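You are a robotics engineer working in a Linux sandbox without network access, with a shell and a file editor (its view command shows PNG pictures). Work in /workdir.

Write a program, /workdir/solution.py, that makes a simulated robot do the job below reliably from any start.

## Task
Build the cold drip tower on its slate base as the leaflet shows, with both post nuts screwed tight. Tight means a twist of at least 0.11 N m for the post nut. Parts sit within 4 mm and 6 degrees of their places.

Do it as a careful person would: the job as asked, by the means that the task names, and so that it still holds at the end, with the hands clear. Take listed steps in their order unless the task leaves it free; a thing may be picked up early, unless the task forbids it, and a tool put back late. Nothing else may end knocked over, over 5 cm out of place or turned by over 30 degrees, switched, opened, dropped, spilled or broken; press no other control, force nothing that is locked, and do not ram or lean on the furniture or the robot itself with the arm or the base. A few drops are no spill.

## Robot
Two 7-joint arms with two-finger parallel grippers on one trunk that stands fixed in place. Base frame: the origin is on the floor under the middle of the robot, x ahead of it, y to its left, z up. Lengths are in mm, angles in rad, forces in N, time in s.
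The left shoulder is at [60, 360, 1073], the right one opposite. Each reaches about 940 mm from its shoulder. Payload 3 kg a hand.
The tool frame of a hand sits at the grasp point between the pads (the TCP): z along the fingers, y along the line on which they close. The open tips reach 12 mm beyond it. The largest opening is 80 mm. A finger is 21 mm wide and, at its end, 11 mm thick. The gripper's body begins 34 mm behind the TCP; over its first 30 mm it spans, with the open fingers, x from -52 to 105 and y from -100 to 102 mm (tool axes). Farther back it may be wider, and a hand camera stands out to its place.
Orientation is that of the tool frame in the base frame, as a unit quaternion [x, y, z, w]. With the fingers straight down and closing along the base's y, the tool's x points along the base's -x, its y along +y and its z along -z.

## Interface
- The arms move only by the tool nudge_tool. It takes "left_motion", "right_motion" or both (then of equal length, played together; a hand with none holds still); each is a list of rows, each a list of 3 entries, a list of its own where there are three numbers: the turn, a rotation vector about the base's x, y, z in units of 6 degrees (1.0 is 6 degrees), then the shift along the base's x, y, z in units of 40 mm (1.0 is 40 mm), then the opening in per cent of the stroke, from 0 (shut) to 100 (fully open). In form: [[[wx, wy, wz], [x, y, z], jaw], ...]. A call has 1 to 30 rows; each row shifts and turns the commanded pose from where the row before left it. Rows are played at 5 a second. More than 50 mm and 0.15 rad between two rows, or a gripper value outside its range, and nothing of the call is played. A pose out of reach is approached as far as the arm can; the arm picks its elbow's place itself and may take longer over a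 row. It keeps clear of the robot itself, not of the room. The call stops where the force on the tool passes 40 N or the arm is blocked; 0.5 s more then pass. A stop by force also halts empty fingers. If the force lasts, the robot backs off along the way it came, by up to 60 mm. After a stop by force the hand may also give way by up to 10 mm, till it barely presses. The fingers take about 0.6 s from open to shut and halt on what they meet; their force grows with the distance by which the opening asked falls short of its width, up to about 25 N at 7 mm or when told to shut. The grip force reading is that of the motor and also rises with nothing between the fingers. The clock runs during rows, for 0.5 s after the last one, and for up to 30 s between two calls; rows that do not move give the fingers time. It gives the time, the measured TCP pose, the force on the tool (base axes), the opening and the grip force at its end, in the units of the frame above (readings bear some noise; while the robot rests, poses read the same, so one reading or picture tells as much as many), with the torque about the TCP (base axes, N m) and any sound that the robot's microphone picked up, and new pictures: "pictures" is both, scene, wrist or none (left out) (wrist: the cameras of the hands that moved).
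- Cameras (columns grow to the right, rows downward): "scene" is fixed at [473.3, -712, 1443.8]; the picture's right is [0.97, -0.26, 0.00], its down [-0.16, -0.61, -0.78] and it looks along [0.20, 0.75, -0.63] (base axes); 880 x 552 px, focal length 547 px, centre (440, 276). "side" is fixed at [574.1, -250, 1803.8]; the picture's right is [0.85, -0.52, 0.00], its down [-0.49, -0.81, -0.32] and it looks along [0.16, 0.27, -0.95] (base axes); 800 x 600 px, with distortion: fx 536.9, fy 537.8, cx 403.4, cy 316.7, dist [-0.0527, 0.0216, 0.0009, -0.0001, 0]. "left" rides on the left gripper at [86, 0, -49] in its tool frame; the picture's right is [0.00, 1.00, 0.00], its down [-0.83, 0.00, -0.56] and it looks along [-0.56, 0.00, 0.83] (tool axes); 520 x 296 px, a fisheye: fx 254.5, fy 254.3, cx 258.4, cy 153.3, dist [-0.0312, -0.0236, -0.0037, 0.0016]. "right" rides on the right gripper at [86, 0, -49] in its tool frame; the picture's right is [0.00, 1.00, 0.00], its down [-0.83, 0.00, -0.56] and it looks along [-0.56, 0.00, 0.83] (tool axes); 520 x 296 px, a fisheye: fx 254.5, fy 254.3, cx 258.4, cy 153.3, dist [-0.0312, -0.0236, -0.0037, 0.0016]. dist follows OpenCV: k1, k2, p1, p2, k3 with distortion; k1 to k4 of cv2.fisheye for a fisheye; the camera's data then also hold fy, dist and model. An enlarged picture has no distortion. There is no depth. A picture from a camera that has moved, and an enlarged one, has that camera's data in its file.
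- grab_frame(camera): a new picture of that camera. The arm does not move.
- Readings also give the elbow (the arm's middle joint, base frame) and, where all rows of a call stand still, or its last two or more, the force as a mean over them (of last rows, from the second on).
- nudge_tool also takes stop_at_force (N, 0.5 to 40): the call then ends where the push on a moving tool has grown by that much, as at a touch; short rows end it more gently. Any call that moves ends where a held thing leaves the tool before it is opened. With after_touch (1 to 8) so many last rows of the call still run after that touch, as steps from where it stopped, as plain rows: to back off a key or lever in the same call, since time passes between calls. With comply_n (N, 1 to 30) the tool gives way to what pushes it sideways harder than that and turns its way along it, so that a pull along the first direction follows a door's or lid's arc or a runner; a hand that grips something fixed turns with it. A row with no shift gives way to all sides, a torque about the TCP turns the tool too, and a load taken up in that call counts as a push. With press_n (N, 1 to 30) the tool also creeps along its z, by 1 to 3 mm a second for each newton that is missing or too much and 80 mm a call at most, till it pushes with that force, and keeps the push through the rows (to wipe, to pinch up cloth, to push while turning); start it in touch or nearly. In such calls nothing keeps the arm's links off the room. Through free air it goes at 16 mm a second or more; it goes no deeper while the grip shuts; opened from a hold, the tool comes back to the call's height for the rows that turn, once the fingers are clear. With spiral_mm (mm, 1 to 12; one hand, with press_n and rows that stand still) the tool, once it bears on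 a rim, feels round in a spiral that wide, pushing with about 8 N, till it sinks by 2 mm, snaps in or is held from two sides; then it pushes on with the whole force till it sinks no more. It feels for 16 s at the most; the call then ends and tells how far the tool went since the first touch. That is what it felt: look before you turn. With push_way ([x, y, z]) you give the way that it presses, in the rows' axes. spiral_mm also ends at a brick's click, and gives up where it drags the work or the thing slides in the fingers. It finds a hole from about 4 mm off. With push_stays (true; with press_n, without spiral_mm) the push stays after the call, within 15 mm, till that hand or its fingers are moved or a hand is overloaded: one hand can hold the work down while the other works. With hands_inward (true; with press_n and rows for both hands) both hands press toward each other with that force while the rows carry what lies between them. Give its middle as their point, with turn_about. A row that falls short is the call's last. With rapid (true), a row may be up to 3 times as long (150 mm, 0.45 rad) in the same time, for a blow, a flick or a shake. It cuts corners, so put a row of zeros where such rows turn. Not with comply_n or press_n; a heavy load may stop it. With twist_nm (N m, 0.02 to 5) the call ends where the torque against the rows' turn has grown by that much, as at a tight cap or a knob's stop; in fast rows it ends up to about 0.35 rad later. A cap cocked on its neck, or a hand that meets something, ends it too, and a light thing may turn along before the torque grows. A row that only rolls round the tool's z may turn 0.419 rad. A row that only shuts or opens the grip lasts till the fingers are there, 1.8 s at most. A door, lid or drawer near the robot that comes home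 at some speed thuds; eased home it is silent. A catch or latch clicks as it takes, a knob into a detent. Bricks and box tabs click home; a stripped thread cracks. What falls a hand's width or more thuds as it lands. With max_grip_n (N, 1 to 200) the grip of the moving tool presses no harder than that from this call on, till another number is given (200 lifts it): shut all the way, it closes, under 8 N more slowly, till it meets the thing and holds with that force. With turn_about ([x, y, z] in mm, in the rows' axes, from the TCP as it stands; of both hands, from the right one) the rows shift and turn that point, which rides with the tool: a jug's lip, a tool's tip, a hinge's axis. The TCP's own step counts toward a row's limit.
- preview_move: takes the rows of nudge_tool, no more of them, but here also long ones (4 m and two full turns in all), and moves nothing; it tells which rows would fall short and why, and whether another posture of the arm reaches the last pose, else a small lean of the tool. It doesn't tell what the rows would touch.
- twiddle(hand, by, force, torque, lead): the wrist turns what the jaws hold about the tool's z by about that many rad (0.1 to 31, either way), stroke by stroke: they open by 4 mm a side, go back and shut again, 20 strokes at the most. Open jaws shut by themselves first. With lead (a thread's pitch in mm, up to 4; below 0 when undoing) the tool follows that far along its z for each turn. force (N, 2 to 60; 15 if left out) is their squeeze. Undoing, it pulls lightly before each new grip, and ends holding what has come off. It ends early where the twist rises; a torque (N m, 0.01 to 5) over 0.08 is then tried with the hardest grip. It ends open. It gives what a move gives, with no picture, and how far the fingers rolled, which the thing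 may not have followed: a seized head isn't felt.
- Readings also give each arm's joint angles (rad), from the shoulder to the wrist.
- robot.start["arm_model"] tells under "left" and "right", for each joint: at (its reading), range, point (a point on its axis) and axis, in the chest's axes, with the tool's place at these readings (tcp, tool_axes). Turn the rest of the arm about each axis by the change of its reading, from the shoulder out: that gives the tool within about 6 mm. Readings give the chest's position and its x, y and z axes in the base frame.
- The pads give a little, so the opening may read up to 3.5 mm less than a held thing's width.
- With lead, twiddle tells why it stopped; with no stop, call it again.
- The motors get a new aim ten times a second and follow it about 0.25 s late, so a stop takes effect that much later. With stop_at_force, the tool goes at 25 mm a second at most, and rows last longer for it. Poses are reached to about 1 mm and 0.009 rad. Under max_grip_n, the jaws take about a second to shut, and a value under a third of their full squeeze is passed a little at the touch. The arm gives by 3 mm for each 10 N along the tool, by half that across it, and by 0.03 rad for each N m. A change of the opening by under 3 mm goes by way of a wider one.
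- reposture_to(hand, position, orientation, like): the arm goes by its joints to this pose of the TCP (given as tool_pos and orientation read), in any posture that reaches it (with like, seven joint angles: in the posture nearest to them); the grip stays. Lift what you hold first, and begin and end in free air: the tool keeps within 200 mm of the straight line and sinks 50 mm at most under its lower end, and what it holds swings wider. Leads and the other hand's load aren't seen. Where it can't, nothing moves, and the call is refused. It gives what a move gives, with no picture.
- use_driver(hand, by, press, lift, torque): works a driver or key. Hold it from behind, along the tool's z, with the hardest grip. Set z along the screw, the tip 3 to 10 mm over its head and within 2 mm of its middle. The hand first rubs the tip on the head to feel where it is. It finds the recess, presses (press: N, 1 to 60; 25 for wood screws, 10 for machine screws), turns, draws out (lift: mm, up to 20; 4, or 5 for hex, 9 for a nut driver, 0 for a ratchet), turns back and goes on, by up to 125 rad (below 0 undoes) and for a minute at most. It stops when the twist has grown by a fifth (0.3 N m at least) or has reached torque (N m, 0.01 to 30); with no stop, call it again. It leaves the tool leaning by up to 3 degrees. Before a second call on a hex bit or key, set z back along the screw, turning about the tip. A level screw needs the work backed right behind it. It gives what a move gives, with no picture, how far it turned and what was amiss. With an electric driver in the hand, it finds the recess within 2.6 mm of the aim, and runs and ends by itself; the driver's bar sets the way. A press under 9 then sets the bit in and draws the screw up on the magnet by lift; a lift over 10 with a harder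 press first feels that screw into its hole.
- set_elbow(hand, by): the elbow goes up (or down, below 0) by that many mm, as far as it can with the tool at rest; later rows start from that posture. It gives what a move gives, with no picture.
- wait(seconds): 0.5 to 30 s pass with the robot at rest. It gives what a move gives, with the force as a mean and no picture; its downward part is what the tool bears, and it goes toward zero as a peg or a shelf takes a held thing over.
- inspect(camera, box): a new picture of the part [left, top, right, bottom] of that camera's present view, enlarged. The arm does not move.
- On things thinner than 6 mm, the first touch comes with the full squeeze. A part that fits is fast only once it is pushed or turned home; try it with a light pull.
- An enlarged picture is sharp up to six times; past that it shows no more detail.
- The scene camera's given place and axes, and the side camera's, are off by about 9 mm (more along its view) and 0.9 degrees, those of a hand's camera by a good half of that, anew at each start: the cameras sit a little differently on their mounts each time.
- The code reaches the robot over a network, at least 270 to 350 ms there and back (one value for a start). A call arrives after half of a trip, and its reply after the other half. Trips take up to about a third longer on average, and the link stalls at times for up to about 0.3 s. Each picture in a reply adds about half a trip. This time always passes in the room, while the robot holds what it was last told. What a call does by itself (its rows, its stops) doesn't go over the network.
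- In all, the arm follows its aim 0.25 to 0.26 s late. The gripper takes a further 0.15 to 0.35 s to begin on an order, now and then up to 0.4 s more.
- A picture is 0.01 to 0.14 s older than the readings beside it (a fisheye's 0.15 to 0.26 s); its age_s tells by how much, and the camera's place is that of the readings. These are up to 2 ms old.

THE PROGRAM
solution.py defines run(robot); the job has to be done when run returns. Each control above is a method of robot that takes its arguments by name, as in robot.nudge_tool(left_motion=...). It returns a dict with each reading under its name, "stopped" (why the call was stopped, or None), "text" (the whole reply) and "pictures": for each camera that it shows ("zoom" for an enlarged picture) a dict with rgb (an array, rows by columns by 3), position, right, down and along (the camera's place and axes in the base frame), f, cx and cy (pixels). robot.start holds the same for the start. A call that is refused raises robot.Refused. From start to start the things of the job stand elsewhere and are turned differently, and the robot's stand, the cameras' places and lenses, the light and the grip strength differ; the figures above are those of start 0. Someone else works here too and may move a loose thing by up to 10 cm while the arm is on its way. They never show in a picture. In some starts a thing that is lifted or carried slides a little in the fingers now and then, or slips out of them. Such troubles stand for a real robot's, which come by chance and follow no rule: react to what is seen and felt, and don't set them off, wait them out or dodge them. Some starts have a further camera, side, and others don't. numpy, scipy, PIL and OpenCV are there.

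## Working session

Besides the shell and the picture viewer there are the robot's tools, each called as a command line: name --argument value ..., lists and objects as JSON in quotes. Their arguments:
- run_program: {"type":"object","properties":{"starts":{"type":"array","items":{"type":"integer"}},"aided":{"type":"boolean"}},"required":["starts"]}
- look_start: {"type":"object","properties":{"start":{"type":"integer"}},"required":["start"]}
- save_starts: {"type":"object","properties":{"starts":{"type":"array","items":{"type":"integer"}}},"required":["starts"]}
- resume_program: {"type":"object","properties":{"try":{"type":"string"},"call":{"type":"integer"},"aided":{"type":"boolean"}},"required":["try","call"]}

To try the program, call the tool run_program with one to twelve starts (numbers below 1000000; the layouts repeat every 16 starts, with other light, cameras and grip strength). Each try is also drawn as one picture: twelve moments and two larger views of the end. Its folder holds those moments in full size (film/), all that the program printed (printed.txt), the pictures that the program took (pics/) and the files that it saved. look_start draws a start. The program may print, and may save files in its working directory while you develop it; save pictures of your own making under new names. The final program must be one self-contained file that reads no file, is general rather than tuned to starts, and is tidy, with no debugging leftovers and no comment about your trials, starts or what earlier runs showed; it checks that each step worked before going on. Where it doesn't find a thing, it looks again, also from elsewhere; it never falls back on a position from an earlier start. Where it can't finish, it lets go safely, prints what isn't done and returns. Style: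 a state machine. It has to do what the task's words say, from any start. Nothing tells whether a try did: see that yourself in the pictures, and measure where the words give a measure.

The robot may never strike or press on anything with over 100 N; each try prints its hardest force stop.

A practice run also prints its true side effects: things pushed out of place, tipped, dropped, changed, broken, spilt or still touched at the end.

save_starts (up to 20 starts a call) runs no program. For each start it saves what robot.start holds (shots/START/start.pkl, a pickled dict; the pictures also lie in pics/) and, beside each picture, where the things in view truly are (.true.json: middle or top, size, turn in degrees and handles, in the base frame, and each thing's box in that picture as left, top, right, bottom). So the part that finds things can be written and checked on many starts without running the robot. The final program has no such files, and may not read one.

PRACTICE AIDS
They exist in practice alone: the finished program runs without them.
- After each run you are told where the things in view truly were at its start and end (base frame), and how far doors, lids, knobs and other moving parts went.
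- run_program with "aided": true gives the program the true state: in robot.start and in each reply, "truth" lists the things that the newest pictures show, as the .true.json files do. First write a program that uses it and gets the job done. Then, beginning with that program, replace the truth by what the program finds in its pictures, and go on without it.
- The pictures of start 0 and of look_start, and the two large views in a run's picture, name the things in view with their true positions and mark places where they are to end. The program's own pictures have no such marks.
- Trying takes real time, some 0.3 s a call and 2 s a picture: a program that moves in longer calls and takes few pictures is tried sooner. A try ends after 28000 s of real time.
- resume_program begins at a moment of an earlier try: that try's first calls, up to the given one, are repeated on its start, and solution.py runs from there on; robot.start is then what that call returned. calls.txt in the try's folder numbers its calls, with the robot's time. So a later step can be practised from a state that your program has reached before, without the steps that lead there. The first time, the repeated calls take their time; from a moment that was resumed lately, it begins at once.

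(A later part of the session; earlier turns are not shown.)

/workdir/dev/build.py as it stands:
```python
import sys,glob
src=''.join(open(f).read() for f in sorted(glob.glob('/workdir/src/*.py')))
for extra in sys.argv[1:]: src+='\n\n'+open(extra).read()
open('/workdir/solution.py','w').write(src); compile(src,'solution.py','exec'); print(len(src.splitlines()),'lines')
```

```bash
cd /workdir; cat src/10_head.py src/30_parts.py src/60_arm.py
```

```text
"""Builds the cold drip tower of the leaflet with two arms and their hand cameras.

The parts are found by fitting their outlines to enlarged pictures of the hand cameras. Each is
then fetched along a path that is checked against a model of the room, measured once more in the
fingers, lowered into its seat by feel, and checked by its height and by a picture.
Lengths are in mm, angles in rad, forces in N; poses are 4 x 4 matrices in the base frame.
"""
import contextlib
import itertools
from collections import Counter
from dataclasses import dataclass
from functools import cached_property

import cv2
import numpy as np
from scipy.optimize import least_squares
from scipy.sparse.csgraph import dijkstra
from scipy.spatial.transform import Rotation

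# ------------------------------------------------------------------------------------- geometry

UP = np.array([0.0, 0.0, 1.0])
DOWNWARD = np.diag([-1.0, 1.0, -1.0])
DEG = np.pi / 180


def norm(v):
    return np.linalg.norm(v, axis=-1)


def unit(v):
    return v / (norm(v)[..., None] + 1e-12)


def dot(a, b):
    return np.sum(a * b, axis=-1)


def across(v, axis):
    """The part of v that is square to a unit axis."""
    return v - dot(v, axis)[..., None] * axis


def wrap(angle):
    return (angle + np.pi) % (2 * np.pi) - np.pi


def turn(vector):
    vector = np.asarray(vector, float)
    return Rotation.from_rotvec(vector.reshape(-1, 3)).as_matrix().reshape(vector.shape + (3,))


def turn_vector(rotation):
    return Rotation.from_matrix(rotation).as_rotvec()


def turn_between(a, b):
    """The least rotation that takes the unit vector a to b."""
    axis = np.cross(a, b)
    return turn(unit(axis) * np.arctan2(norm(axis), dot(a, b))[..., None])


def frame(position=(0, 0, 0), rotation=np.eye(3)):
    position, rotation = np.asarray(position, float), np.asarray(rotation, float)
    pose = np.zeros(np.broadcast_shapes(position.shape[:-1], rotation.shape[:-2]) + (4, 4))
    pose[..., :3, :3], pose[..., :3, 3], pose[..., 3, 3] = rotation, position, 1
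    return pose


def inverse(pose):
    return np.linalg.inv(pose)


def apply(pose, points):
    """Points (n, 3) under one pose, or under each of many."""
    return points @ np.swapaxes(pose[..., :3, :3], -1, -2) + pose[..., None, :3, 3]


def spot(pose, height=0.0):
    """The point at that height on the z axis of a pose."""
    return pose[..., :3, 3] + height * pose[..., :3, 2]


def shifted(pose, shift):
    return frame(spot(pose) + shift, pose[..., :3, :3])


def lean(pose):
    return np.arccos(np.clip(pose[..., 2, 2], -1, 1))


def heading(pose):
    return np.arctan2(pose[..., 1, 0], pose[..., 0, 0])


def grid(*axes):
    return np.array(list(itertools.product(*axes)), float)


def box_around(point, reach):
    return point + grid(*[[-r, r] for r in np.broadcast_to(reach, 3)])


def steps(reach, step):
    """Evenly spaced values from -reach to reach."""
    n = int(np.ceil(reach / step))
    return np.arange(-n, n + 1) * step


# ---------------------------------------------------------------------------------------- parts

POST_X = 74.0
SHAPES = {
    "base": Slab(200, 110, 30, [(-POST_X, 4.5), (POST_X, 4.5)], [(33.5, 36.2), (31.3, 36.2)]),
    "shelf": Slab(184, 56, 10, [(-POST_X, 4.5), (POST_X, 4.5), (0, 19)]),
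    "dark post": Turned([(0, 0), (1.9, 0), (3.8, 3), (3.8, 24), (10.9, 24), (10.9, 142), (3.8, 142),
                         (3.8, 163), (1.9, 166), (0, 166)], unseen=[(3.8, 3), (3.8, 163)]),
    "pale post": Turned([(0, 0), (10.9, 0), (10.9, 118), (3.85, 118), (3.85, 140.5), (3, 142), (0, 142)],
                        unseen=[(3.85, 140.5)]),
    "carafe": Turned([(0, 0), (29, 0), (29, 78), (26.5, 78), (26.5, 5), (0, 5)], clear=True),
    "funnel": Turned([(5, 0), (23.7, 0), (25.7, 2), (25.7, 7), (29, 7), (29, 17), (24, 17), (5, 2)]),
    "glass": Turned([(0, 0), (6, 0), (18, 10), (18, 20), (25, 20), (25, 70), (22.5, 70), (22.5, 24),
                     (0, 24)], clear=True, unseen=[(6, 0), (18, 10), (18, 20)]),
    "basket": Turned([(0, 0), (19.7, 0), (21.7, 2), (21.7, 38), (26, 38), (26, 48), (19, 48), (19, 20),
                      (0, 20)], unseen=[(19, 20), (19.7, 0), (21.7, 38)]),
    "spreader": Turned([(0, 0), (16.5, 0), (18, 2), (18, 6.8), (26.1, 6.8), (26.1, 9.8), (7, 9.8), (7, 21.9),
                        (0, 21.9)], unseen=[(18, 2)]),
    "nut": Turned([(0, 0), (10.3, 0), (10.3, 5.7), (13.7, 5.7), (13.7, 15.7), (11.05, 19.7), (0, 19.7)]),
    "tank": Turned([(0, 0), (6, 0), (18, 10), (18, 20), (29, 20), (29, 90), (26.5, 90), (26.5, 24),
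                    (0, 24)], clear=True, unseen=[(6, 0), (18, 10), (18, 20)]),
    "lid": Turned([(3.5, 0), (24.2, 0), (25.7, 2), (25.7, 7), (29.1, 7), (29.1, 18), (7, 18), (3.5, 14)]),
    "needle": Turned([(0, 0), (0.8, 0), (2.6, 6), (2.6, 88), (8.8, 88), (8.8, 102), (0, 102)],
                     unseen=[(0.8, 0), (2.6, 6)]),
    "shelf rest": Slab(170, 50, 10, []),
    "ring": Turned([(18.7, 0), (24.8, 0), (24.8, 20.3), (18.7, 20.3)], unseen=[(18.7, 0)]),
    "post stand": Turned([(4.5, 0), (13.5, 0), (13.5, 22), (4.5, 22)]),
    "peg": Turned([(0, 0), (4, 0), (4, 14), (0, 14)]),
    "needle stand": Turned([(3.7, 0), (11.4, 0), (11.4, 40), (3.7, 40)]),
    "needle in its stand": Turned([(0, 0), (11.4, 0), (11.4, 40), (2.6, 40), (2.6, 88), (8.8, 88),
                                   (8.8, 102), (0, 102)]),
}
STANDS = {"dark post": "post stand", "pale post": "peg", "needle": "needle stand", "shelf": "shelf rest",
          "glass": "ring", "tank": "ring"}
RAISED = {"shelf": 10.0}

# Lightness, redness and blueness against the mat, and how much the lightness may vary.
TINTS = {
    "dark post": (-1.3, 0.37, -0.3, 0.35), "pale post": (-0.35, 0.1, -0.23, 0.3),
    "shelf": (-1.0, 0.34, -0.26, 0.3), "carafe": (-0.75, 0.28, -0.3, 0.4),
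    "funnel": (-0.1, 0.0, 0.0, 0.2), "basket": (-0.7, 0.0, 0.0, 0.5),
    "spreader": (-0.7, 0.48, -0.44, 0.7), "nut": (-1.3, 0.0, 0.05, 0.4),
    "tank": (-0.7, -0.33, 0.31, 0.45), "lid": (-1.05, 0.3, -0.21, 0.3),
    "needle": (-0.65, 0.22, -0.68, 0.55), "needle in its stand": (-0.55, 0.2, -0.38, 0.5),
    "ring": (-0.55, 0.2, -0.3, 0.4),
}


@dataclass(eq=False)
class Thing:
    kind: str
    pose: np.ndarray

    @property
    def shape(self):
        return SHAPES[self.kind]

    @property
    def middle(self):
        return spot(self.pose, self.shape.height / 2)

    def distance(self, points):
        return self.shape.distance((points - spot(self.pose)) @ self.pose[:3, :3])

    def hides(self, points, eye):
        local = apply(inverse(self.pose), np.vstack([points, eye]))
        return in_the_way(self.shape, local[:-1], local[-1])


# ----------------------------------------------------------------------------------------- arms

FULL_OPENING = 80.0
CAMERA_PLACE = (86.0, 0.0, -49.4)
SAG_PER_NEWTON = 0.55


class Trouble(Exception):
    """Something did not go as meant."""


class Arm:
    """One arm with its hand, its camera and what it holds."""

    def __init__(self, robot, name, room):
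        self.robot, self.name, self.room = robot, name, room
        start = robot.start
        self.limb = Limb(np.add(start["chest position"], start["arm_model"][name]["point"][0]))
        self.held = self.grip = self.width = None
        self.shunned = []
        self.misreading, self.lag = np.zeros(3), np.zeros(3)
        self.read(start)
        self.aim, self.opening = self.tool, FULL_OPENING
        self.lens = start["pictures"][name]
        self.eye = frame(CAMERA_PLACE, (inverse(self.tool) @ camera_pose(self.lens))[:3, :3])
        self.mount = np.eye(4)
        self.rest = tool_poses(np.array([575, 520 * self.limb.side, 1090, 0, 0, 0]))

    def read(self, reply):
        rotation = Rotation.from_quat(reply[self.name + "_orientation"]).as_matrix()
        self.reading = np.array(reply[self.name + "_tool_pos"])
        self.tool = frame(self.reading - self.misreading, rotation)
        self.joints = reply[self.name + "_joint angles"]
        self.gap = reply[self.name + "_finger_gap"]
        self.twist = -rotation[:, 2] @ reply[self.name + "_moment"]
        if self.held:
            self.held.pose = self.tool @ self.grip

    def hold(self, thing):
        """Notes that a thing, at its present pose, is in the fingers."""
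        self.held, self.grip, self.width = thing, inverse(self.tool) @ thing.pose, self.gap

    @property
    def load(self):
        if self.held:
            balls = self.held.shape.balls
            return np.column_stack([apply(self.grip, balls[:, :3]), balls[:, 3]])
        return None

    def clearance(self, poses, without=()):
        things = self.room.without(self.held, *without)
        return self.room.clearance(self.limb, poses, max(self.gap, self.opening), things, self.load)

    def play(self, poses, **options):
        """Moves the hand through poses, one to a row; returns why it was stopped, or None."""
        for first in range(0, len(poses), 30):
            rows = []
            for pose in poses[first:first + 30]:
                spin = turn_vector(pose[:3, :3] @ self.aim[:3, :3].T) / (6 * DEG)
                shift = (spot(pose) - spot(self.aim)) / 40
                rows.append([spin.tolist(), shift.tolist(), 100 * self.opening / FULL_OPENING])
                self.aim = pose
            reply = self.robot.nudge_tool(**{self.name + "_motion": rows}, **options)
            self.read(reply)
            miss, pressed = spot(self.tool) - spot(self.aim), options.get("press_n", 0)
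            cut_short = reply["stopped"] or norm(miss) > 12
            if cut_short or pressed:
                sag = 0 if cut_short else SAG_PER_NEWTON * pressed
                self.aim = shifted(self.tool, sag * self.tool[:3, 2] - self.lag)
            else:
                self.lag += 0.5 * (np.clip(miss, -3, 3) - self.lag)
                self.aim = shifted(self.aim, miss - np.clip(miss, -3, 3))
            if self.held and self.gap < self.width - 5:
                self.held = None
                raise Trouble(f"the {self.name} hand has lost what it held")
            if cut_short:
                return reply["stopped"] or "it fell short"
        return None

    def glide(self, states, last=3.0):
        """Moves from the present aim through states, slowing at each; the last row is that long."""
        rows = []
        for k, (a, b) in enumerate(zip(states, states[1:])):
            length = max(norm(b[:3] - a[:3]), 270 * norm(b[3:] - a[3:]))
            ending = last if k == len(states) - 2 else 5.0
            count = int(np.ceil(max(1, length * np.pi / 2 / 38, np.pi / 2 * np.sqrt(length / ending))))
            rows += [a + (b - a) * (1 - np.cos(np.pi * (n + 1) / count)) / 2 for n in range(count)]
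        stopped = self.play(tool_poses(np.array(rows)))
        if stopped:
            raise Trouble(f"the {self.name} arm was held up: {stopped}")

    def go(self, pose, last=3.0):
        """Moves straight to a pose."""
        self.glide(self.limb.state(np.array([self.aim, pose])), last)

    def route(self, pose):
        start, goal = self.limb.state(np.array([self.aim, pose]))
        gap = max(self.gap, self.opening)
        return self.room.route(self.limb, start, goal, gap, self.room.without(self.held), self.load)

    def follow(self, pose, last):
        states = self.route(pose)
        if states is None:
            raise Trouble(f"the {self.name} arm finds no clear way")
        self.glide(states, last)

    def travel(self, pose, last=3.0):
        """Moves to a pose round whatever is in the way; an arm that twists on the way is set right first."""
        try:
            self.follow(pose, last)
        except Trouble:
            if abs(self.joints[2]) < 1.3:
                raise
        if abs(self.joints[2]) >= 1.3:
            self.retire()
            self.follow(pose, last)

    def retire(self):
        """Goes to rest, and takes up the plain posture there."""
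        if norm(spot(self.aim) - spot(self.rest)) > 30:
            self.follow(self.rest, last=8.0)
        if abs(self.joints[2]) > 0.4:
            out = spot(self.rest) - self.limb.shoulder
            swing = -self.limb.side * np.arctan2(out[1], out[0])
            with contextlib.suppress(self.robot.Refused):
                self.read(self.robot.reposture_to(
                    hand=self.name, position=spot(self.rest).tolist(), like=[swing, 0, 0, 2.05, 0, 1.1, swing],
                    orientation=Rotation.from_matrix(self.rest[:3, :3]).as_quat().tolist()))
                self.aim = self.rest

    def feel(self, shift, force, step=2.0):
        """Moves by a shift in short rows until the hand meets that force; tells whether it did."""
        count = int(np.ceil(norm(shift) / step))
        poses = shifted(self.aim, np.outer(np.arange(1, count + 1) / count, shift))
        return bool(self.play(poses, stop_at_force=force))

    def steer(self, pose, force):
        """Brings the hand itself, and not just its aim, to a pose nearby; tells whether it met that force."""
        shift = spot(pose) - self.lag - spot(self.aim)
        spin = turn_vector(pose[:3, :3] @ self.tool[:3, :3].T)
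        count = int(np.ceil(max(norm(shift) / 2.5, norm(spin) / 0.02))) + 1
        share = np.sin(np.arange(1, count + 1) / count * np.pi / 2)[:, None]
        poses = frame(spot(self.aim) + share * shift, turn(share * spin) @ self.aim[:3, :3])
        return bool(self.play(poses, stop_at_force=force))

    def roll(self, angle, step, **options):
        """Rolls the hand about its own z, as far as the wrist goes; returns why it was stopped, or None."""
        wound = -self.limb.side * (self.joints[6] - Limb.ROLL_MIDDLE)
        angle = np.clip(wound + angle, 0.25 - Limb.ROLL_RANGE, Limb.ROLL_RANGE - 0.25) - wound
        angles = np.linspace(0, angle, int(abs(angle) / step) + 2)[1:]
        return self.play(self.aim @ frame(rotation=turn(np.outer(angles, UP))), **options)

    def set_jaws(self, opening):
        self.opening = min(opening, FULL_OPENING)
        self.play(np.array([self.aim]))

    def look(self, points):
        """An enlarged picture that takes in some points."""
        local = apply(inverse(self.tool @ self.eye @ self.mount), points)
        slant = np.minimum(np.arctan2(norm(local[:, :2]), local[:, 2]), 1.2)
        spread = slant * np.polyval([*self.lens["dist"][::-1], 1], slant ** 2)
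        pixels = unit(local[:, :2]) * spread[:, None] * self.lens["f"] + [self.lens["cx"], self.lens["cy"]]
        size = np.array(self.lens["rgb"].shape[1::-1])
        low, high = np.clip(pixels.min(axis=0), 0, size - 40), np.clip(pixels.max(axis=0), 40, size)
        return self.look_at_box([*low, *np.maximum(high, low + 40)])

    def look_at_box(self, box):
        """An enlarged picture of a box of pixels; it is taken anew while the hand still settles."""
        for _ in range(4):
            picture = self.robot.inspect(camera=self.name, box=[int(edge) for edge in box])["pictures"]["zoom"]
            before, self.tool = self.tool, camera_pose(picture) @ inverse(self.eye)
            drift = inverse(before) @ self.tool
            if norm(spot(drift)) < 1.6 and norm(turn_vector(drift[:3, :3])) < 0.23 * DEG:
                break
        self.misreading += 0.4 * (self.reading - spot(self.tool) - self.misreading)
        if self.held:
            self.held.pose = self.tool @ self.grip
        return View(picture, self.mount, self.tool, self.gap)

    def look_at(self, *things, border=6.0):
        """An enlarged picture of some things."""
        return self.look(np.vstack([apply(thing.pose, thing.shape.hull(border)) for thing in things]))

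    def viewpoints(self, point, distance, yaws, tilts):
        """Tool poses from which the camera has a point in the part of its view clear of the fingers."""
        poses = tool_poses(grid([0], [0], [0], yaws, [0], tilts))
        sight = apply(self.eye, distance * np.array([[0, -np.sin(9 * DEG), np.cos(9 * DEG)]]))
        return shifted(poses, point - apply(poses, sight)[:, 0])
```

```bash
cd /workdir; cat src/70_plan.py src/65_scout.py
```

```text
# ---------------------------------------------------------------------------------------- plans

@dataclass(frozen=True)
class Step:
    """One part of the leaflet: where its foot goes on the base, and how deep it enters its seat.

    supports are the earlier steps that form the seat; none means the base.
    """
    kind: str
    along: float
    height: float
    entry: float
    supports: tuple = ()


LEAFLET = [
    Step("carafe", 0, 30, 6), Step("dark post", POST_X, 6, 24), Step("dark post", -POST_X, 6, 24),
    Step("funnel", 0, 101, 7, (0,)),
    Step("shelf", 0, 148, 24, (1, 2)),
    Step("glass", 0, 138, 20, (4,)), Step("pale post", POST_X, 158, 14, (1,)), Step("pale post", -POST_X, 158, 14, (2,)),
    Step("basket", 0, 170, 38, (5,)),
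    Step("spreader", 0, 211, 7, (8,)),
    Step("shelf", 0, 276, 24, (6, 7)), Step("nut", POST_X, 293.5, 6.5, (6,)), Step("nut", -POST_X, 293.5, 6.5, (7,)),
    Step("tank", 0, 266, 20, (10,)),
    Step("lid", 0, 349, 7, (13,)), Step("needle", 0, 281, 86, (14,)),
]
NUT_TRAVEL, NUT_DROP = 7.5, 2.0

# For each kind: how low the finger tips reach on it, its width there, and how far it is lifted.
HOLDS = {
    "carafe": (54, 58, 35), "dark post": (124, 22, 45), "funnel": (8.5, 58, 35), "shelf": (0.5, 56, 35),
    "glass": (46, 50, 45), "pale post": (100, 22, 35), "basket": (39.5, 52, 35), "spreader": (11.5, 14, 35),
    "nut": (4, 27, 35), "tank": (66, 58, 45), "lid": (8.5, 58, 35), "needle": (89, 17.6, 62),
}
STAND_OFF = 60.0
HOVER = 26.0
AWKWARD = 17.0


@dataclass
class Job:
    """A thing to be taken by an arm at a tool pose and put at a target; step is None off the tower."""
    thing: Thing
    target: np.ndarray
    step: Step
    arm: Arm
    pick: np.ndarray
    cost: float
    origin: np.ndarray = None
    tries: int = 0

    @property
    def entry(self):
        return entry(self.thing.kind, self.step)

    @property
    def drop(self):
        """How far above its seat the thing is let go: a nut finds its thread best when it is free."""
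        return NUT_DROP if self.step and self.step.kind == "nut" else 0.0


def entry(kind, step):
    """How deep a kind enters its seat on the tower, or else its stand."""
    return step.entry if step else HOLDS[kind][2] - HOVER


def drawn_back(pose, by=STAND_OFF):
    return shifted(pose, -by * pose[..., :3, 2])


def opening_for(kind):
    return min(FULL_OPENING, HOLDS[kind][1] + 20)


def spins(kind):
    """The turns about its own axis that leave a kind the same."""
    angles = np.arange(0, 360, 180 if kind == "shelf" else 8) * DEG
    return frame(np.zeros(3), turn(np.outer(angles, UP)))


def grips(kind):
    """Tool poses in a kind's own frame from which to take it, and what speaks against each."""
    tilts = [0, -12, 12, -22, 22, -32, 32, -42, 42, -52, 52, 62, -75, 75, -90, 90]
    tilt, short = grid(np.array(tilts) * DEG, [0, 5, 22, 42] if kind == "shelf" else [0, 4.5, 8]).T
    height = HOLDS[kind][0] + 12 * np.cos(tilt) + 10.5 * np.abs(np.sin(tilt))
    zero = np.zeros(len(tilt))
    states = np.column_stack([short * np.where(tilt < 0, -1, 1), zero, height, zero, zero, tilt])
    return tool_poses(states), 7 * tilt ** 2 + 1.5 * (tilt != 0) + short / (12 if kind == "shelf" else 2.5)


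def stance_costs(arm, thing, holds, things, rise):
    """For each of some holds and each spin: the tool's pose at a thing, and its cost or infinity."""
    room, opening = arm.room, opening_for(thing.kind)
    poses = (thing.pose @ spins(thing.kind) @ holds[:, None]).reshape(-1, 4, 4)
    clear, leeway = np.full(len(poses), AMPLE), np.full(len(poses), np.inf)
    alive = np.arange(len(poses))
    for up, back in ((0, 0), (1, 0), (0, 1), (0.5, 0), (0, 0.33), (0, 0.66)):
        moved = shifted(poses[alive], up * rise * UP - back * STAND_OFF * poses[alive, :3, 2])
        gaps, slack = room.clearance(arm.limb, moved, opening, things)
        if not up:
            balls = hand_balls(opening)
            own = thing.distance(apply(moved, balls[:, :3])) - balls[:, 3]
            gaps = np.where(own.min(axis=1) > 2, gaps, -1)
        clear[alive], leeway[alive] = np.minimum(clear[alive], gaps), np.minimum(leeway[alive], slack)
        alive = alive[clear[alive] > 2.5]
        if not len(alive):
            break
    costs = np.full(len(poses), np.inf)
    if len(alive):
        costs[alive] = 40 / clear[alive] + 50 / (leeway[alive] + 8)
        costs[alive] += 0.25 * np.abs(arm.limb.state(poses[alive])[:, 3] + arm.limb.side * 0.8)
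    for pose in arm.shunned:
        costs += 12 * np.exp(-np.sum(((poses - pose) * [2, 2, 2, 0.03]) ** 2, axis=(1, 2)))
    return poses.reshape(len(holds), -1, 4, 4), costs.reshape(len(holds), -1)


def plan(arms, thing, target, step, things, limit=1000):
    """The best way to take a thing and put it at a target, if one costs less than a limit."""
    holds, against = grips(thing.kind)
    things = [other for other in things if other is not thing]
    best = None
    for some in np.array_split(np.argsort(against), -(-len(against) // 6)):
        for arm in arms:
            if limit < against[some].min() + 4:
                return best
            picks, costs = stance_costs(arm, thing, holds[some], things, HOLDS[thing.kind][2])
            total = against[some] + costs.min(axis=1)
            able = total < limit
            if able.any():
                there, rise = Thing(thing.kind, target), HOVER + entry(thing.kind, step)
                total[able] += stance_costs(arm, there, holds[some][able], things, rise)[1].min(axis=1)
            k = total.argmin()
            if total[k] < limit:
                best, limit = Job(thing, target, step, arm, picks[k, costs[k].argmin()], total[k]), total[k]
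    return best


def nominal(base, step):
    """The pose that the leaflet gives a part."""
    return base.pose @ frame([step.along, 0, step.height])


def screwed_down(base, step):
    return shifted(nominal(base, step), -NUT_TRAVEL * UP)


def matches(thing, pose):
    """Whether a thing is at a pose, but for a spin that leaves it the same."""
    off = thing.middle - Thing(thing.kind, pose).middle
    swing = norm(thing.pose[:3, 2] - pose[:3, 2])
    if thing.kind == "shelf":
        swing = max(swing, norm(np.cross(thing.pose[:3, 0], pose[:3, 0])))
    return norm(off[:2]) < 4 and abs(off[2]) < 3 and swing < 5 * DEG


def threaded(thing, base, step):
    """Whether a thing is a nut on the thread of its post, which it would lift if it were pulled."""
    return thing.kind == "nut" and norm(spot(thing.pose) - spot(nominal(base, step), -NUT_TRAVEL / 2)) < 7


def screwing(arms, nut, step, things):
    """The job of taking a nut on its post from straight above, to screw it down; or None."""
    down = screwed_down(arms[0].room.base, step)
    down[:2, 3] = spot(nut.pose)[:2]
    hold, jobs = tool_poses(np.array([[0, 0, 19.0, 0, 0, 0]])), []
    for arm in arms:
        picks, costs = stance_costs(arm, Thing("nut", down), hold, [other for other in things if other is not nut], 0)
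        jobs.append(Job(nut, down, step, arm, picks[0, costs.argmin()], costs.min()))
    return min((job for job in jobs if np.isfinite(job.cost)), key=lambda job: job.cost, default=None)


def seat(base, step, supports, near):
    """The pose of a part on its supports as they stand, spun about its axis as near a pose as it goes.

    It errs toward the leaflet's place, so that the play of the parts does not add up.
    """
    pose = nominal(base, step)
    if supports:
        mouths = np.array([spot(other.pose, spot(pose, step.entry)[2] - spot(other.pose)[2]) for other in supports])
        pose[:2, 3] += 0.75 * (mouths.mean(axis=0) - spot(pose))[:2]
        skew = (mouths[0] - mouths[-1]) @ pose[:3, 1] / (2 * POST_X)
        pose[:3, :3] = turn(0.5 * skew * UP) @ pose[:3, :3]
    spin = wrap(heading(near) - heading(pose))
    return pose @ frame(rotation=turn((np.round(spin / np.pi) * np.pi if step.kind == "shelf" else spin) * UP))


def room_by(room, seated, step, thing):
    """The things that will be in the room when it is a step's turn and the thing is taken for it."""
    if step is next(step for step in LEAFLET if step not in seated):
        return room.things
    index = LEAFLET.index(step)
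    built = [Thing(other.kind, nominal(room.base, other)) for other in LEAFLET[:index] if other not in seated]
    used = {other.kind for other in built}
    return built + [other for other in room.things
                    if other.kind not in used or other is thing or other in seated.values()]


def free_places(room, thing):
    """Poses in which a thing can stand clear of all else, the handiest first."""
    others = room.without(thing) + [Thing(step.kind, nominal(room.base, step)) for step in LEAFLET]
    if thing.kind in ("dark post", "needle", "glass", "tank"):
        stands = [other for other in room.things if other.kind == STANDS[thing.kind]]
        poses = [frame(spot(stand.pose), room.base.pose[:3, :3]) for stand in stands]
        return [pose for pose in poses if not overlaps(Thing(thing.kind, pose), others)]
    places, poses = room.places(20, border=-50), []
    points = np.column_stack([places, np.full(len(places), room.floor + 5)])
    space = np.min([other.distance(points) for other in others], axis=0) - thing.shape.radius * (thing.kind != "shelf")
    worth = np.minimum(space, 75) - 0.25 * np.abs(places[:, 0] - spot(room.base.pose)[0] + 20)
    worth -= 0.08 * norm(places - thing.middle[:2]) + 1000 * (space < 25)
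    for _ in range(8):
        place = places[worth.argmax()]
        worth[norm(places - place) < 60] = -np.inf
        pose, balls = frame([*place, room.floor], room.base.pose[:3, :3]), thing.shape.balls
        if room.gaps(apply(pose, balls[:, :3]), balls[:, 3], others).min() > 15:
            poses.append(pose)
    return poses


def shift_aside(arms, room, seated, thing, step, limit):
    """A job that stands a thing elsewhere, if that and its step from there cost less than a limit."""
    others, best = [other for other in room_by(room, seated, step, thing) if other is not thing], None
    for pose in free_places(room, thing):
        later = plan(arms, Thing(thing.kind, pose), nominal(room.base, step), step, others, limit - 4)
        job = later and plan(arms, thing, pose, None, room.things, limit - later.cost)
        if job:
            best, limit = job, job.cost + later.cost - 3
    return best


def next_job(arms, room, seated, vetted):
    """The next step of the leaflet; but first a part is moved that would be hard to get at its turn."""
    todo = [step for step in LEAFLET if step not in seated]
    first = None
    for kind in dict.fromkeys(step.kind for step in todo):
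        things = [thing for thing in room.things if thing.kind == kind and thing not in seated.values()]
        turns = [step for step in todo if step.kind == kind]
        if kind != todo[0].kind and all(thing in vetted for thing in things):
            continue
        jobs = {(thing, step): plan(arms, thing, nominal(room.base, step), step, room_by(room, seated, step, thing))
                for thing in things for step in turns}
        costs = {pair: job.cost if job else 1000 for pair, job in jobs.items()}
        pairs = min((list(zip(order, turns)) for order in itertools.permutations(things)),
                    key=lambda pairs: sum(costs[pair] for pair in pairs))
        for thing, step in pairs:
            if costs[thing, step] > AWKWARD and (thing not in vetted or step is todo[0]):
                job = shift_aside(arms, room, seated, thing, step, costs[thing, step] - 2)
                if job:
                    return job
            vetted.append(thing)
            if step is todo[0]:
                first = jobs[thing, step]
    return first


# ------------------------------------------------------------------------------------- scouting

STOCK = {"shelf": 2, "pale post": 2, "dark post": 2, "tank": 1, "spreader": 1, "carafe": 1, "lid": 1,
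         "needle": 1, "basket": 1, "funnel": 1, "nut": 2, "ring": 2, "glass": 1}
SURE, LIKELY, DOUBTFUL = 0.62, 0.48, 0.25
LOOKING_HEIGHT = 195.0


class Scout:
    """Finds the things of the room with the hand cameras."""

    def __init__(self, arms, room):
        self.arms, self.room = arms, room

    def make_way(self, arm):
        """Sends every other arm to rest."""
        for other in self.arms:
            if other is not arm:
                other.retire()

    def watch(self, points, distance=320.0, unlike=(), subject=None):
        """A picture of some points from a clear place, by preference from another side than some views."""
        point, choices = points.mean(axis=0), []
        for arm in (arm for arm in self.arms if not arm.held):
            poses = arm.viewpoints(point, distance, np.arange(-180, 180, 15) * DEG, np.arange(-15, 61, 15) * DEG)
            clear, leeway = arm.clearance(poses)
            poses = poses[(clear > 25) & (leeway > 8) & (spot(poses)[:, 2] > self.room.floor + LOOKING_HEIGHT)]
            if not len(poses):
                continue
            eyes, states = spot(poses @ arm.eye), arm.limb.state(poses)
            costs = norm((states - arm.limb.state(arm.aim)) * STATE_SCALE) / 600 + 0.5 * np.abs(states[:, 5])
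            costs += np.clip(-arm.limb.side * (point[1] - self.room.middle[1]) / 80, 0, 3)
            for view in unlike:
                costs += 5 * np.maximum(0.65 - norm(unit(eyes - point) - unit(spot(view.camera) - point)), 0)
            for other in self.room.without(subject):
                costs += sum(other.hides(eyes, corner) for corner in (points + 2 * point)[::len(points) // 6] / 3) / 4
            choices += [(cost, arm, pose) for cost, pose in zip(costs, poses)]
        for _, arm, pose in sorted(choices, key=lambda choice: choice[0])[:6]:
            if arm.route(pose) is not None:
                self.make_way(arm)
                arm.travel(pose)
                return arm.look(points)
        raise Trouble("there is no place to look from")

    def watch_twice(self, points, distance=320.0, subject=None):
        first = self.watch(points, distance, subject=subject)
        return [first, self.watch(points, distance, [first], subject)]

    def find_base(self):
        """Looks along the table until a picture shows the base."""
        places = grid(np.arange(540, 820, 5), np.arange(-400, 400, 5))
        for y in (0, -130, 130, -260, 260):
            view = self.watch(box_around(np.array([680.0, y, TABLE_HEIGHT]), [130, 200, 0]), 380)
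            poses = resting("base", attitudes("base", True)[0], places, TABLE_HEIGHT)
            scores = sightings([view], "base", poses, 6)
            if scores.max() > 0.72:
                self.room.base = Thing("base", poses[scores.argmax()])
                self.room.things = [self.room.base]
                return
        raise Trouble("the base is not to be seen")

    def calibrate(self):
        """Learns how each hand's camera sits, and the base's exact pose, from all round the base."""
        base = self.room.base
        top = spot(base.pose, base.shape.height)
        views = []
        for arm in self.arms:
            self.make_way(arm)
            for yaw, tilt, distance, aside in ((0, 0, 330, 170), (0, 0, 330, -110), (-65, 0, 240, 0), (0, -18, 260, 0),
                                               (0, 0, 330, 0), (80, 0, 240, 0), (165, 10, 240, 0), (165, 34, 260, 0)):
                pose = arm.viewpoints(top + [0, arm.limb.side * aside, 0], distance,
                                      [-arm.limb.side * yaw * DEG], [tilt * DEG])
                if arm.clearance(pose)[0] > 20:
                    arm.travel(pose[0])
                    views.append(arm.look(box_around(top, [60, 110, 0])))
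        if calibrate(views, base) < 0.8:
            self.room.base, self.room.things = None, []
            for arm in self.arms:
                arm.mount[:] = np.eye(4)
            raise Trouble("the pictures of the base do not agree")

    def missing(self):
        kinds = [thing.kind for thing in self.room.things]
        return [kind for kind, count in STOCK.items() for _ in range(count - kinds.count(kind))]

    def examine(self, guess):
        """A thing as two close pictures show it, the share of its outline in them, and its credit."""
        views = self.watch_twice(apply(guess.pose, guess.shape.hull(14)), 270, guess)
        swing = 4 / max(guess.shape.radius, guess.shape.height / 1.5)
        thing, share = locate(views, guess, [6, 6, 6, swing, swing, 0], [2, 2, 2, 0.1, 0.1, 0.1],
                              self.room.things, step=2.0)
        return thing, share, credit(views, thing, share)

    def take_stock(self, views, places, again=False):
        """Adds to the room those missing things that the views show over some places."""
        for upright in (True, False):
            for kind in dict.fromkeys(self.missing()):
                if not upright and (kind == "ring" or kind not in TINTS and len(places) > 8000):
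                    continue
                count = self.missing().count(kind) + (2 if kind in TINTS else 5)
                doubted = []
                for guess, worth in search(views, kind, self.room, places, self.room.things, upright, count):
                    if worth > DOUBTFUL and kind in self.missing() and not overlaps(guess, self.room.things + doubted):
                        thing = guess
                        if not upright or worth < SURE and kind != "ring":
                            thing, _, worth = self.examine(guess)
                        if worth > (LIKELY if kind != "ring" else 0.3):
                            self.room.add(thing, with_stand=not again)
                        else:
                            doubted.append(guess)

    def survey(self, again=False):
        """Looks over the whole mat."""
        views = []
        for y in (330, 200, 65, -330, -200, -65):
            for x in (-105, 105):
                patch = box_around(np.append(self.room.middle + [x, y], self.room.floor + 40), [135, 140, 40])
                views.append(self.watch(patch, 330, views[-2:-1] if again else ()))
        self.take_stock(views, self.room.places(4), again)

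    def look_round(self, point, reach):
        """Looks for the missing things near a point."""
        patch = box_around(np.append(point[:2], self.room.floor + 40), [reach + 30, reach + 30, 40])
        places = self.room.places(4)
        self.take_stock(self.watch_twice(patch, 340), places[norm(places - point[:2]) < reach], again=True)
```

```bash
cd /workdir; cat dev/hooks.py dev/resume.py dev/sum.py
```

```text
import pickle, time, os, traceback
np.set_printoptions(precision=1, suppress=True, linewidth=220)
LOG = []; TAG = {'tag': '', 'n': 0, 'clock': 0, 'truth': {}}; TRACE = open('trace.txt', 'w')
def tr(*a):
    print(*a, file=TRACE, flush=True)
_print = print
def print(*a, **k):
    _print(*a, **k)
    if 'file' not in k: _print('PRINT', *a, file=TRACE, flush=True)
class Spy:
    def __init__(s, r): s.r = r; s.start = r.start; s.Refused = r.Refused
    def __getattr__(s, name):
        f = getattr(s.r, name)
        def call(**k):
            TAG['n'] += 1
            r = f(**k)
            TAG['clock'] = r.get('clock', TAG['clock'])
            if r.get('truth'):
                T = r['truth']; TAG['truth'] = T.get('things', T) if isinstance(T, dict) else T
            if name in ('inspect', 'grab_frame') and 'heard' in r['text']: tr('    heard in', name, [l for l in r['text'].splitlines() if 'heard' in l])
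            if name not in ('inspect', 'grab_frame'):
                h = k.get('hand') or ('left' if 'left_motion' in k else 'right')
                opt = {a: b for a, b in k.items() if 'motion' not in a}
                extra = [l for l in r['text'].splitlines() if not l.startswith(('left_', 'right_', 'chest', 'clock', 'left joints', 'right joints'))]
                q = r[h + '_joint angles']; extra.sort(key=lambda l: 'heard' not in l)
                if abs(q[2]) > 0.6 or abs(q[4]) > 1.5: extra.append(f"Q {q} ypr={np.degrees(Rotation.from_matrix(Rotation.from_quat(r[h+'_orientation']).as_matrix() @ DOWNWARD).as_euler('ZXY'))}")
                if opt or extra or TAG['tag'].startswith('tighten'):
                    tr(f"    #{TAG['n']} {name} {opt} p={r[h+'_tool_pos']} F={r[h+'_wrist_force']} M={r[h+'_moment']} gap={r[h+'_finger_gap']}", ' | '.join(extra).replace('the force on the tool changed by as much as was asked; the commanded pose now lies on the row\'s line, as far along as the tool got', 'FORCE').replace('the torque grew by the amount asked; the commanded pose is now the measured one', 'TORQUE')[:420])
            return r
        return call
_look = Arm.look_at_box
def _logged(self, box):
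    v = _look(self, box)
    LOG.append(dict(tag=TAG['tag'], arm=self.name, f=v.focal, c=v.centre + .5, stated=v.stated, mount=v.mount, tool=v.tool, gap=v.gap, truth=TAG['truth'],
                    things=[(t.kind, t.pose.copy()) for t in self.room.things], held=self.room.things.index(self.held) if self.held else None,
                    png=cv2.imencode('.png', v.rgb)[1].tobytes()))
    v.index = len(LOG) - 1
    return v
Arm.look_at_box = _logged
_locate = locate
def locate(views, thing, *a, **k):
    f, s = _locate(views, thing, *a, **k)
    if TAG['tag'].split()[0] not in ('get_ready', 'choose', 'seek', 'survey'):
        e = LOG[views[0].index]; e.setdefault('found', []).append((f.kind, f.pose, s))
        tr(f"    v{views[0].index} {thing.kind} share={s:.2f} credit={credit(views, f, s):.2f} d={spot(f.pose) - spot(thing.pose)} at={spot(f.pose)} lean={f.pose[:2, 2] / DEG}")
    return f, s
_search = search
def search(views, kind, room, places, others, upright=True, count=4):
    t0 = time.process_time(); F = _search(views, kind, room, places, others, upright, count)
    tr(f"    search {kind} up={upright} n={len(places)} v{views[0].index}..{views[-1].index} {time.process_time() - t0:.0f}s", [(t.middle.round().astype(int).tolist(), round(float(c), 2)) for t, c in F[:4]])
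    return F
_examine = Scout.examine
def _confirm(self, g):
    t, s, c = _examine(self, g); tr(f"    examine {g.kind} {g.middle} v{len(LOG) - 1} ->", t.middle, round(lean(t.pose) / DEG), round(s, 2), round(c, 2)); return t, s, c
Scout.examine = _confirm
def _wrap(name):
    f = getattr(Builder, name)
    def g(self, *a, **k):
        j = self.job
        TAG['tag'] = name + (' ' + j.thing.kind if j else '')
        tr(f"{TAG['tag']} #{TAG['n']} t={TAG['clock']} cpu={time.process_time():.0f}" + (f" {j.arm.name} cost={j.cost:.0f} step={j.step and LEAFLET.index(j.step)} from={j.thing.middle} tilt={lean(j.pick) / DEG - 180:.0f}" if name == 'approach' else '')
           + (f" short={self.shortfall():.2f} tool={j.arm.limb.state(j.arm.tool)[3:] / DEG}" if name in ('insert', 'release', 'screw') else ''))
        if name in ('insert', 'approach', 'release', 'withdraw'):
            SNAP[TAG['n']] = snapshot(self)
        if AIDED and name in ('verify', 'screw', 'tighten', 'finish') and j:
            self.robot.grab_frame(camera=j.arm.name); TAG['n'] -= 0; P = j.thing.middle
            tr('    TRUTH', [(t['name'][-7:], [int(c) for c in t['centre']], int(t['yaw']), t['tilt']) for t in TAG['truth'] if norm(np.array(t['centre']) - P) < (120 if j.thing.kind == 'nut' else 15)])
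        return f(self, *a, **k)
    g.__name__ = name; setattr(Builder, name, g)
SNAP = {}
def snapshot(b):
    T = b.room.things; ix = lambda t: T.index(t) if t in T else None; j = b.job
    st = b.robot.start
    return dict(start=dict(arm_model=st['arm_model'], pictures={h: {k: v for k, v in st['pictures'][h].items() if k != 'rgb'} for h in ('left', 'right')}), lag=[(a.lag.copy(), a.misreading.copy()) for a in b.arms], state=TAG['tag'].split()[0], things=[(t.kind, t.pose.copy()) for t in T], seated={LEAFLET.index(s): ix(t) for s, t in b.seated.items()}, vetted=[ix(t) for t in b.vetted if t in T], tight=[LEAFLET.index(s) for s in b.tight],
                arms=[(a.mount.copy(), a.aim.copy(), a.opening, ix(a.held), a.grip, a.eye) for a in b.arms],
                job=(ix(j.thing), j.target.copy(), j.step and LEAFLET.index(j.step), b.arms.index(j.arm), j.pick.copy(), j.cost))
def restore(b, S):
    T = b.room.things = [Thing(k, np.array(p)) for k, p in S['things']]; b.room.base = T[0]
    b.seated = {LEAFLET[k]: T[i] for k, i in S['seated'].items()}; b.vetted = [T[i] for i in S['vetted']]; b.tight = {LEAFLET[k] for k in S.get('tight', [])}; b.surveys = 1
    for a, (m, aim, op, h, g, eye) in zip(b.arms, S['arms']):
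        a.mount[:] = m; a.aim = np.array(aim); a.opening = op; a.held = None if h is None else T[h]; a.grip = None if g is None else np.array(g); a.eye = np.array(eye); a.lag, a.misreading = S.get('lag', [[np.zeros(3)] * 2] * 2)[b.arms.index(a)] + np.zeros((2, 3))
        if a.held: a.held.pose = a.tool @ a.grip; a.width = a.gap
    i, tg, st, ai, pk, c = S['job']; b.job = Job(T[i], np.array(tg), None if st is None else LEAFLET[st], b.arms[ai], np.array(pk), c, T[i].pose)
for _n in 'get_ready choose survey approach seek grasp lift carry align insert screw tighten release verify recover withdraw let_go recheck finish review'.split():
    if hasattr(Builder, _n): _wrap(_n)
def run(robot):
    global AIDED; AIDED = 'truth' in robot.start
    try:
        spy = Spy(robot)
        if 'RESUME' in globals():
            spy.start = dict(robot.wait(seconds=0.5)); spy.start.update(RESUME['start']); RESUME['n'] += 1
            for p in spy.start['pictures'].values(): p['rgb'] = np.zeros((296, 520, 3))
        b = Builder(spy)
        if 'RESUME' in globals():
            restore(b, RESUME); TAG['n'] = RESUME['n']; nxt = globals().get('EXPERIMENT') and (lambda: EXPERIMENT(b)) or getattr(b, RESUME['state'])
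            b.get_ready = lambda: nxt
            TAG['tag'] = 'resume'
        b.run()
    except Exception:
        tr(traceback.format_exc()); raise
    finally:
        pickle.dump(LOG, open('log.pkl', 'wb')); pickle.dump(SNAP, open('snap.pkl', 'wb')); tr('END', TAG['n'], TAG['clock'], time.process_time())
# usage: resume.py run_prefix call [experiment.py]  -> builds solution.py that resumes from that snapshot
import sys,pickle,glob,subprocess,numpy as np
d=glob.glob(f'/workdir/runs/{sys.argv[1]}*')[0]; S=pickle.load(open(d+'/snap.pkl','rb'))
if len(sys.argv)<3: print([(n,s['state'],s['things'][s['job'][0]][0]) for n,s in S.items()]); sys.exit()
n=int(sys.argv[2]); s=S[n]; s['n']=n
if 'start' not in s:
    st=pickle.load(open(f"/workdir/shots/{d.split('start')[1]}/start.pkl",'rb'))
    s['start']=dict(arm_model=st['arm_model'],pictures={h:{k:v for k,v in st['pictures'][h].items() if k!='rgb'} for h in('left','right')})
def lit(x):
    if isinstance(x,np.ndarray): return x.tolist()
    if isinstance(x,np.generic): return x.item()
    if isinstance(x,dict): return {lit(k):lit(v) for k,v in x.items()}
    if isinstance(x,(list,tuple)): return [lit(v) for v in x]
    return x
open('/workdir/dev/_resume.py','w').write('RESUME = '+repr(lit(s))+'\n')
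subprocess.run(['python3','/workdir/dev/build.py','/workdir/dev/hooks.py','/workdir/dev/_resume.py']+sys.argv[3:]); print(d.split('/')[-1],n,s['state'])
"""usage: sum.py RUN -> per start: time, prints, sounds, end truth errors if known"""
import sys,glob,re
for d in sorted(glob.glob(f'/workdir/runs/{sys.argv[1]}_start*'),key=lambda d:int(d.split('start')[1])):
    T=open(d+'/trace.txt').read().splitlines(); s=int(d.split('start')[1]); state=''; out=[]
    for n,l in enumerate(T):
        if re.match(r'[a-z_]+ .*#\d+ t=',l): state=' '.join(l.split(' t=')[0].split())
        if l.startswith('PRINT'): out.append(f'   L{n+1} [{state}] {l[6:110]}')
        if 'heard' in l: out.append(f'   L{n+1} [{state}] '+l[l.index('heard'):][:40].split('|')[0])
        if 'step=None' in l: out.append(f'   L{n+1} aside {l[9:].split(" #")[0]}')
        if 'Traceback' in l: out+=T[n:][-8:]
    print(f'== {s} (layout {s%16})',T[-1][:24]); print('\n'.join(out))
```

```bash
cd /workdir; python3 dev/sum.py 022 | cut -c1-140; grep -n "^approach nut" runs/022_start16/trace.txt
```

```text
== 16 (layout 0) END 533 1409.6 253.34979
   L476 [verify nut #437] verify: the nut is not seen in its place
   L490 [screw nut #450] heard: thud 
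   L492 [screw nut #450] screw: the fingers closed to 0.0 mm on the nut
   L511 [survey #470] heard: thud, thud, thud, thud
   L526 [finish #532] not done: nut, tank, lid, needle
== 17 (layout 1) END 502 1379.5 244.42894
   L450 [verify nut #411] verify: the nut is not seen in its place
   L464 [survey #423] heard: thud
   L479 [finish #501] not done: nut, tank, lid, needle
== 18 (layout 2) END 660 1519.4 211.71237
   L21 aside glass
   L50 [approach carafe #104] approach: the carafe is not where it was
   L498 [screw nut #489] heard: thud
   L580 [verify nut #569] verify: the nut is not seen in its place
   L594 [screw nut #582] heard: thud
   L595 [screw nut #582] screw: the fingers closed to 0.2 mm on the nut
   L600 [recheck nut #588] heard: thud, thud
   L605 [seek nut #593] seek: there is no place to look from
   L613 [survey #599] survey: there is no place to look from
   L620 [survey #630] survey: there is no place to look from
   L626 [finish #659] not done: nut, tank, lid, needle
== 19 (layout 3) END 513 1315.6 192.04343
   L454 [verify nut #424] verify: the nut is not seen in its place
   L468 [screw nut #437] heard: thud 
   L470 [screw nut #437] screw: the fingers closed to 0.1 mm on the nut
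   L476 [recheck nut #443] heard: thud, thud, thud, thud 
   L477 [recheck nut #443] heard: thud, thud
   L482 [seek nut #447] seek: there is no place to look from
   L490 [survey #453] survey: there is no place to look from
   L498 [survey #482] survey: there is no place to look from
   L505 [finish #511] not done: nut, tank, lid, needle
== 20 (layout 4) END 498 1291.2 255.82955
   L464 [verify nut #430] verify: the nut is not seen in its place
   L478 [screw nut #442] heard: thud 
   L480 [screw nut #442] screw: the fingers closed to 0.0 mm on the nut
   L486 [recheck nut #448] heard: thud, thud, thud, thud 
   L499 [seek nut #457] seek: there is no place to look from
   L512 [finish #496] not done: nut, tank, lid, needle
== 21 (layout 5) END 471 1142.5 184.13592
   L71 [verify dark post #112] verify: the dark post is not seen in its place
   L108 [approach funnel #141] approach: the funnel is not where it was
   L477 [verify nut #444] verify: the nut is not seen in its place
   L492 [screw nut #456] heard: thud 
   L493 [screw nut #456] screw: the fingers closed to 0.1 mm on the nut
   L506 [finish #470] not done: nut, tank, lid, needle
== 22 (layout 6) END 1126 2437.9 340.3871
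   L441 [verify nut #402] verify: the nut is not seen in its place
   L529 [insert nut #540] insert: the nut does not enter its seat
   L579 [insert nut #571] insert: the nut does not enter its seat
   L629 [insert nut #601] insert: the nut does not enter its seat
   L707 [insert nut #653] insert: the nut does not enter its seat
   L757 [insert nut #687] insert: the nut does not enter its seat
   L807 [insert nut #717] insert: the nut does not enter its seat
   L885 [insert nut #770] insert: the nut does not enter its seat
   L935 [insert nut #801] insert: the nut does not enter its seat
   L987 [insert nut #834] insert: the nut does not enter its seat
   L1064 [insert nut #892] insert: the nut does not enter its seat
   L1114 [insert nut #925] insert: the nut does not enter its seat
   L1164 [insert nut #955] insert: the nut does not enter its seat
   L1240 [insert nut #1013] insert: the nut does not enter its seat
   L1290 [insert nut #1044] insert: the nut does not enter its seat
   L1341 [insert nut #1079] insert: the nut does not enter its seat
   L1361 [finish #1124] not done: nut, nut, tank, lid, needle
== 23 (layout 7) END 534 1415.5 240.33194
   L42 aside basket
   L45 [approach basket #176] approach: the basket is not where it was
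   L381 [approach nut #422] approach: the hand met something over the nut
   L489 [finish #533] not done: nut, tank, lid, needle
344:approach nut #308 t=807.6 cpu=152 right cost=9 step=11 from=[ 890.8 -344.5  758.6] tilt=-22
374:approach nut #332 t=859.8 cpu=155 left cost=6 step=11 from=[ 666.5   85.3 1052.1] tilt=0
448:approach nut #415 t=1025.2 cpu=157 left cost=13 step=12 from=[870.4 404.4 750.6] tilt=-22
484:approach nut #446 t=1098.3 cpu=163 right cost=6 step=12 from=[ 666.7  -61.5 1047.6] tilt=0
```

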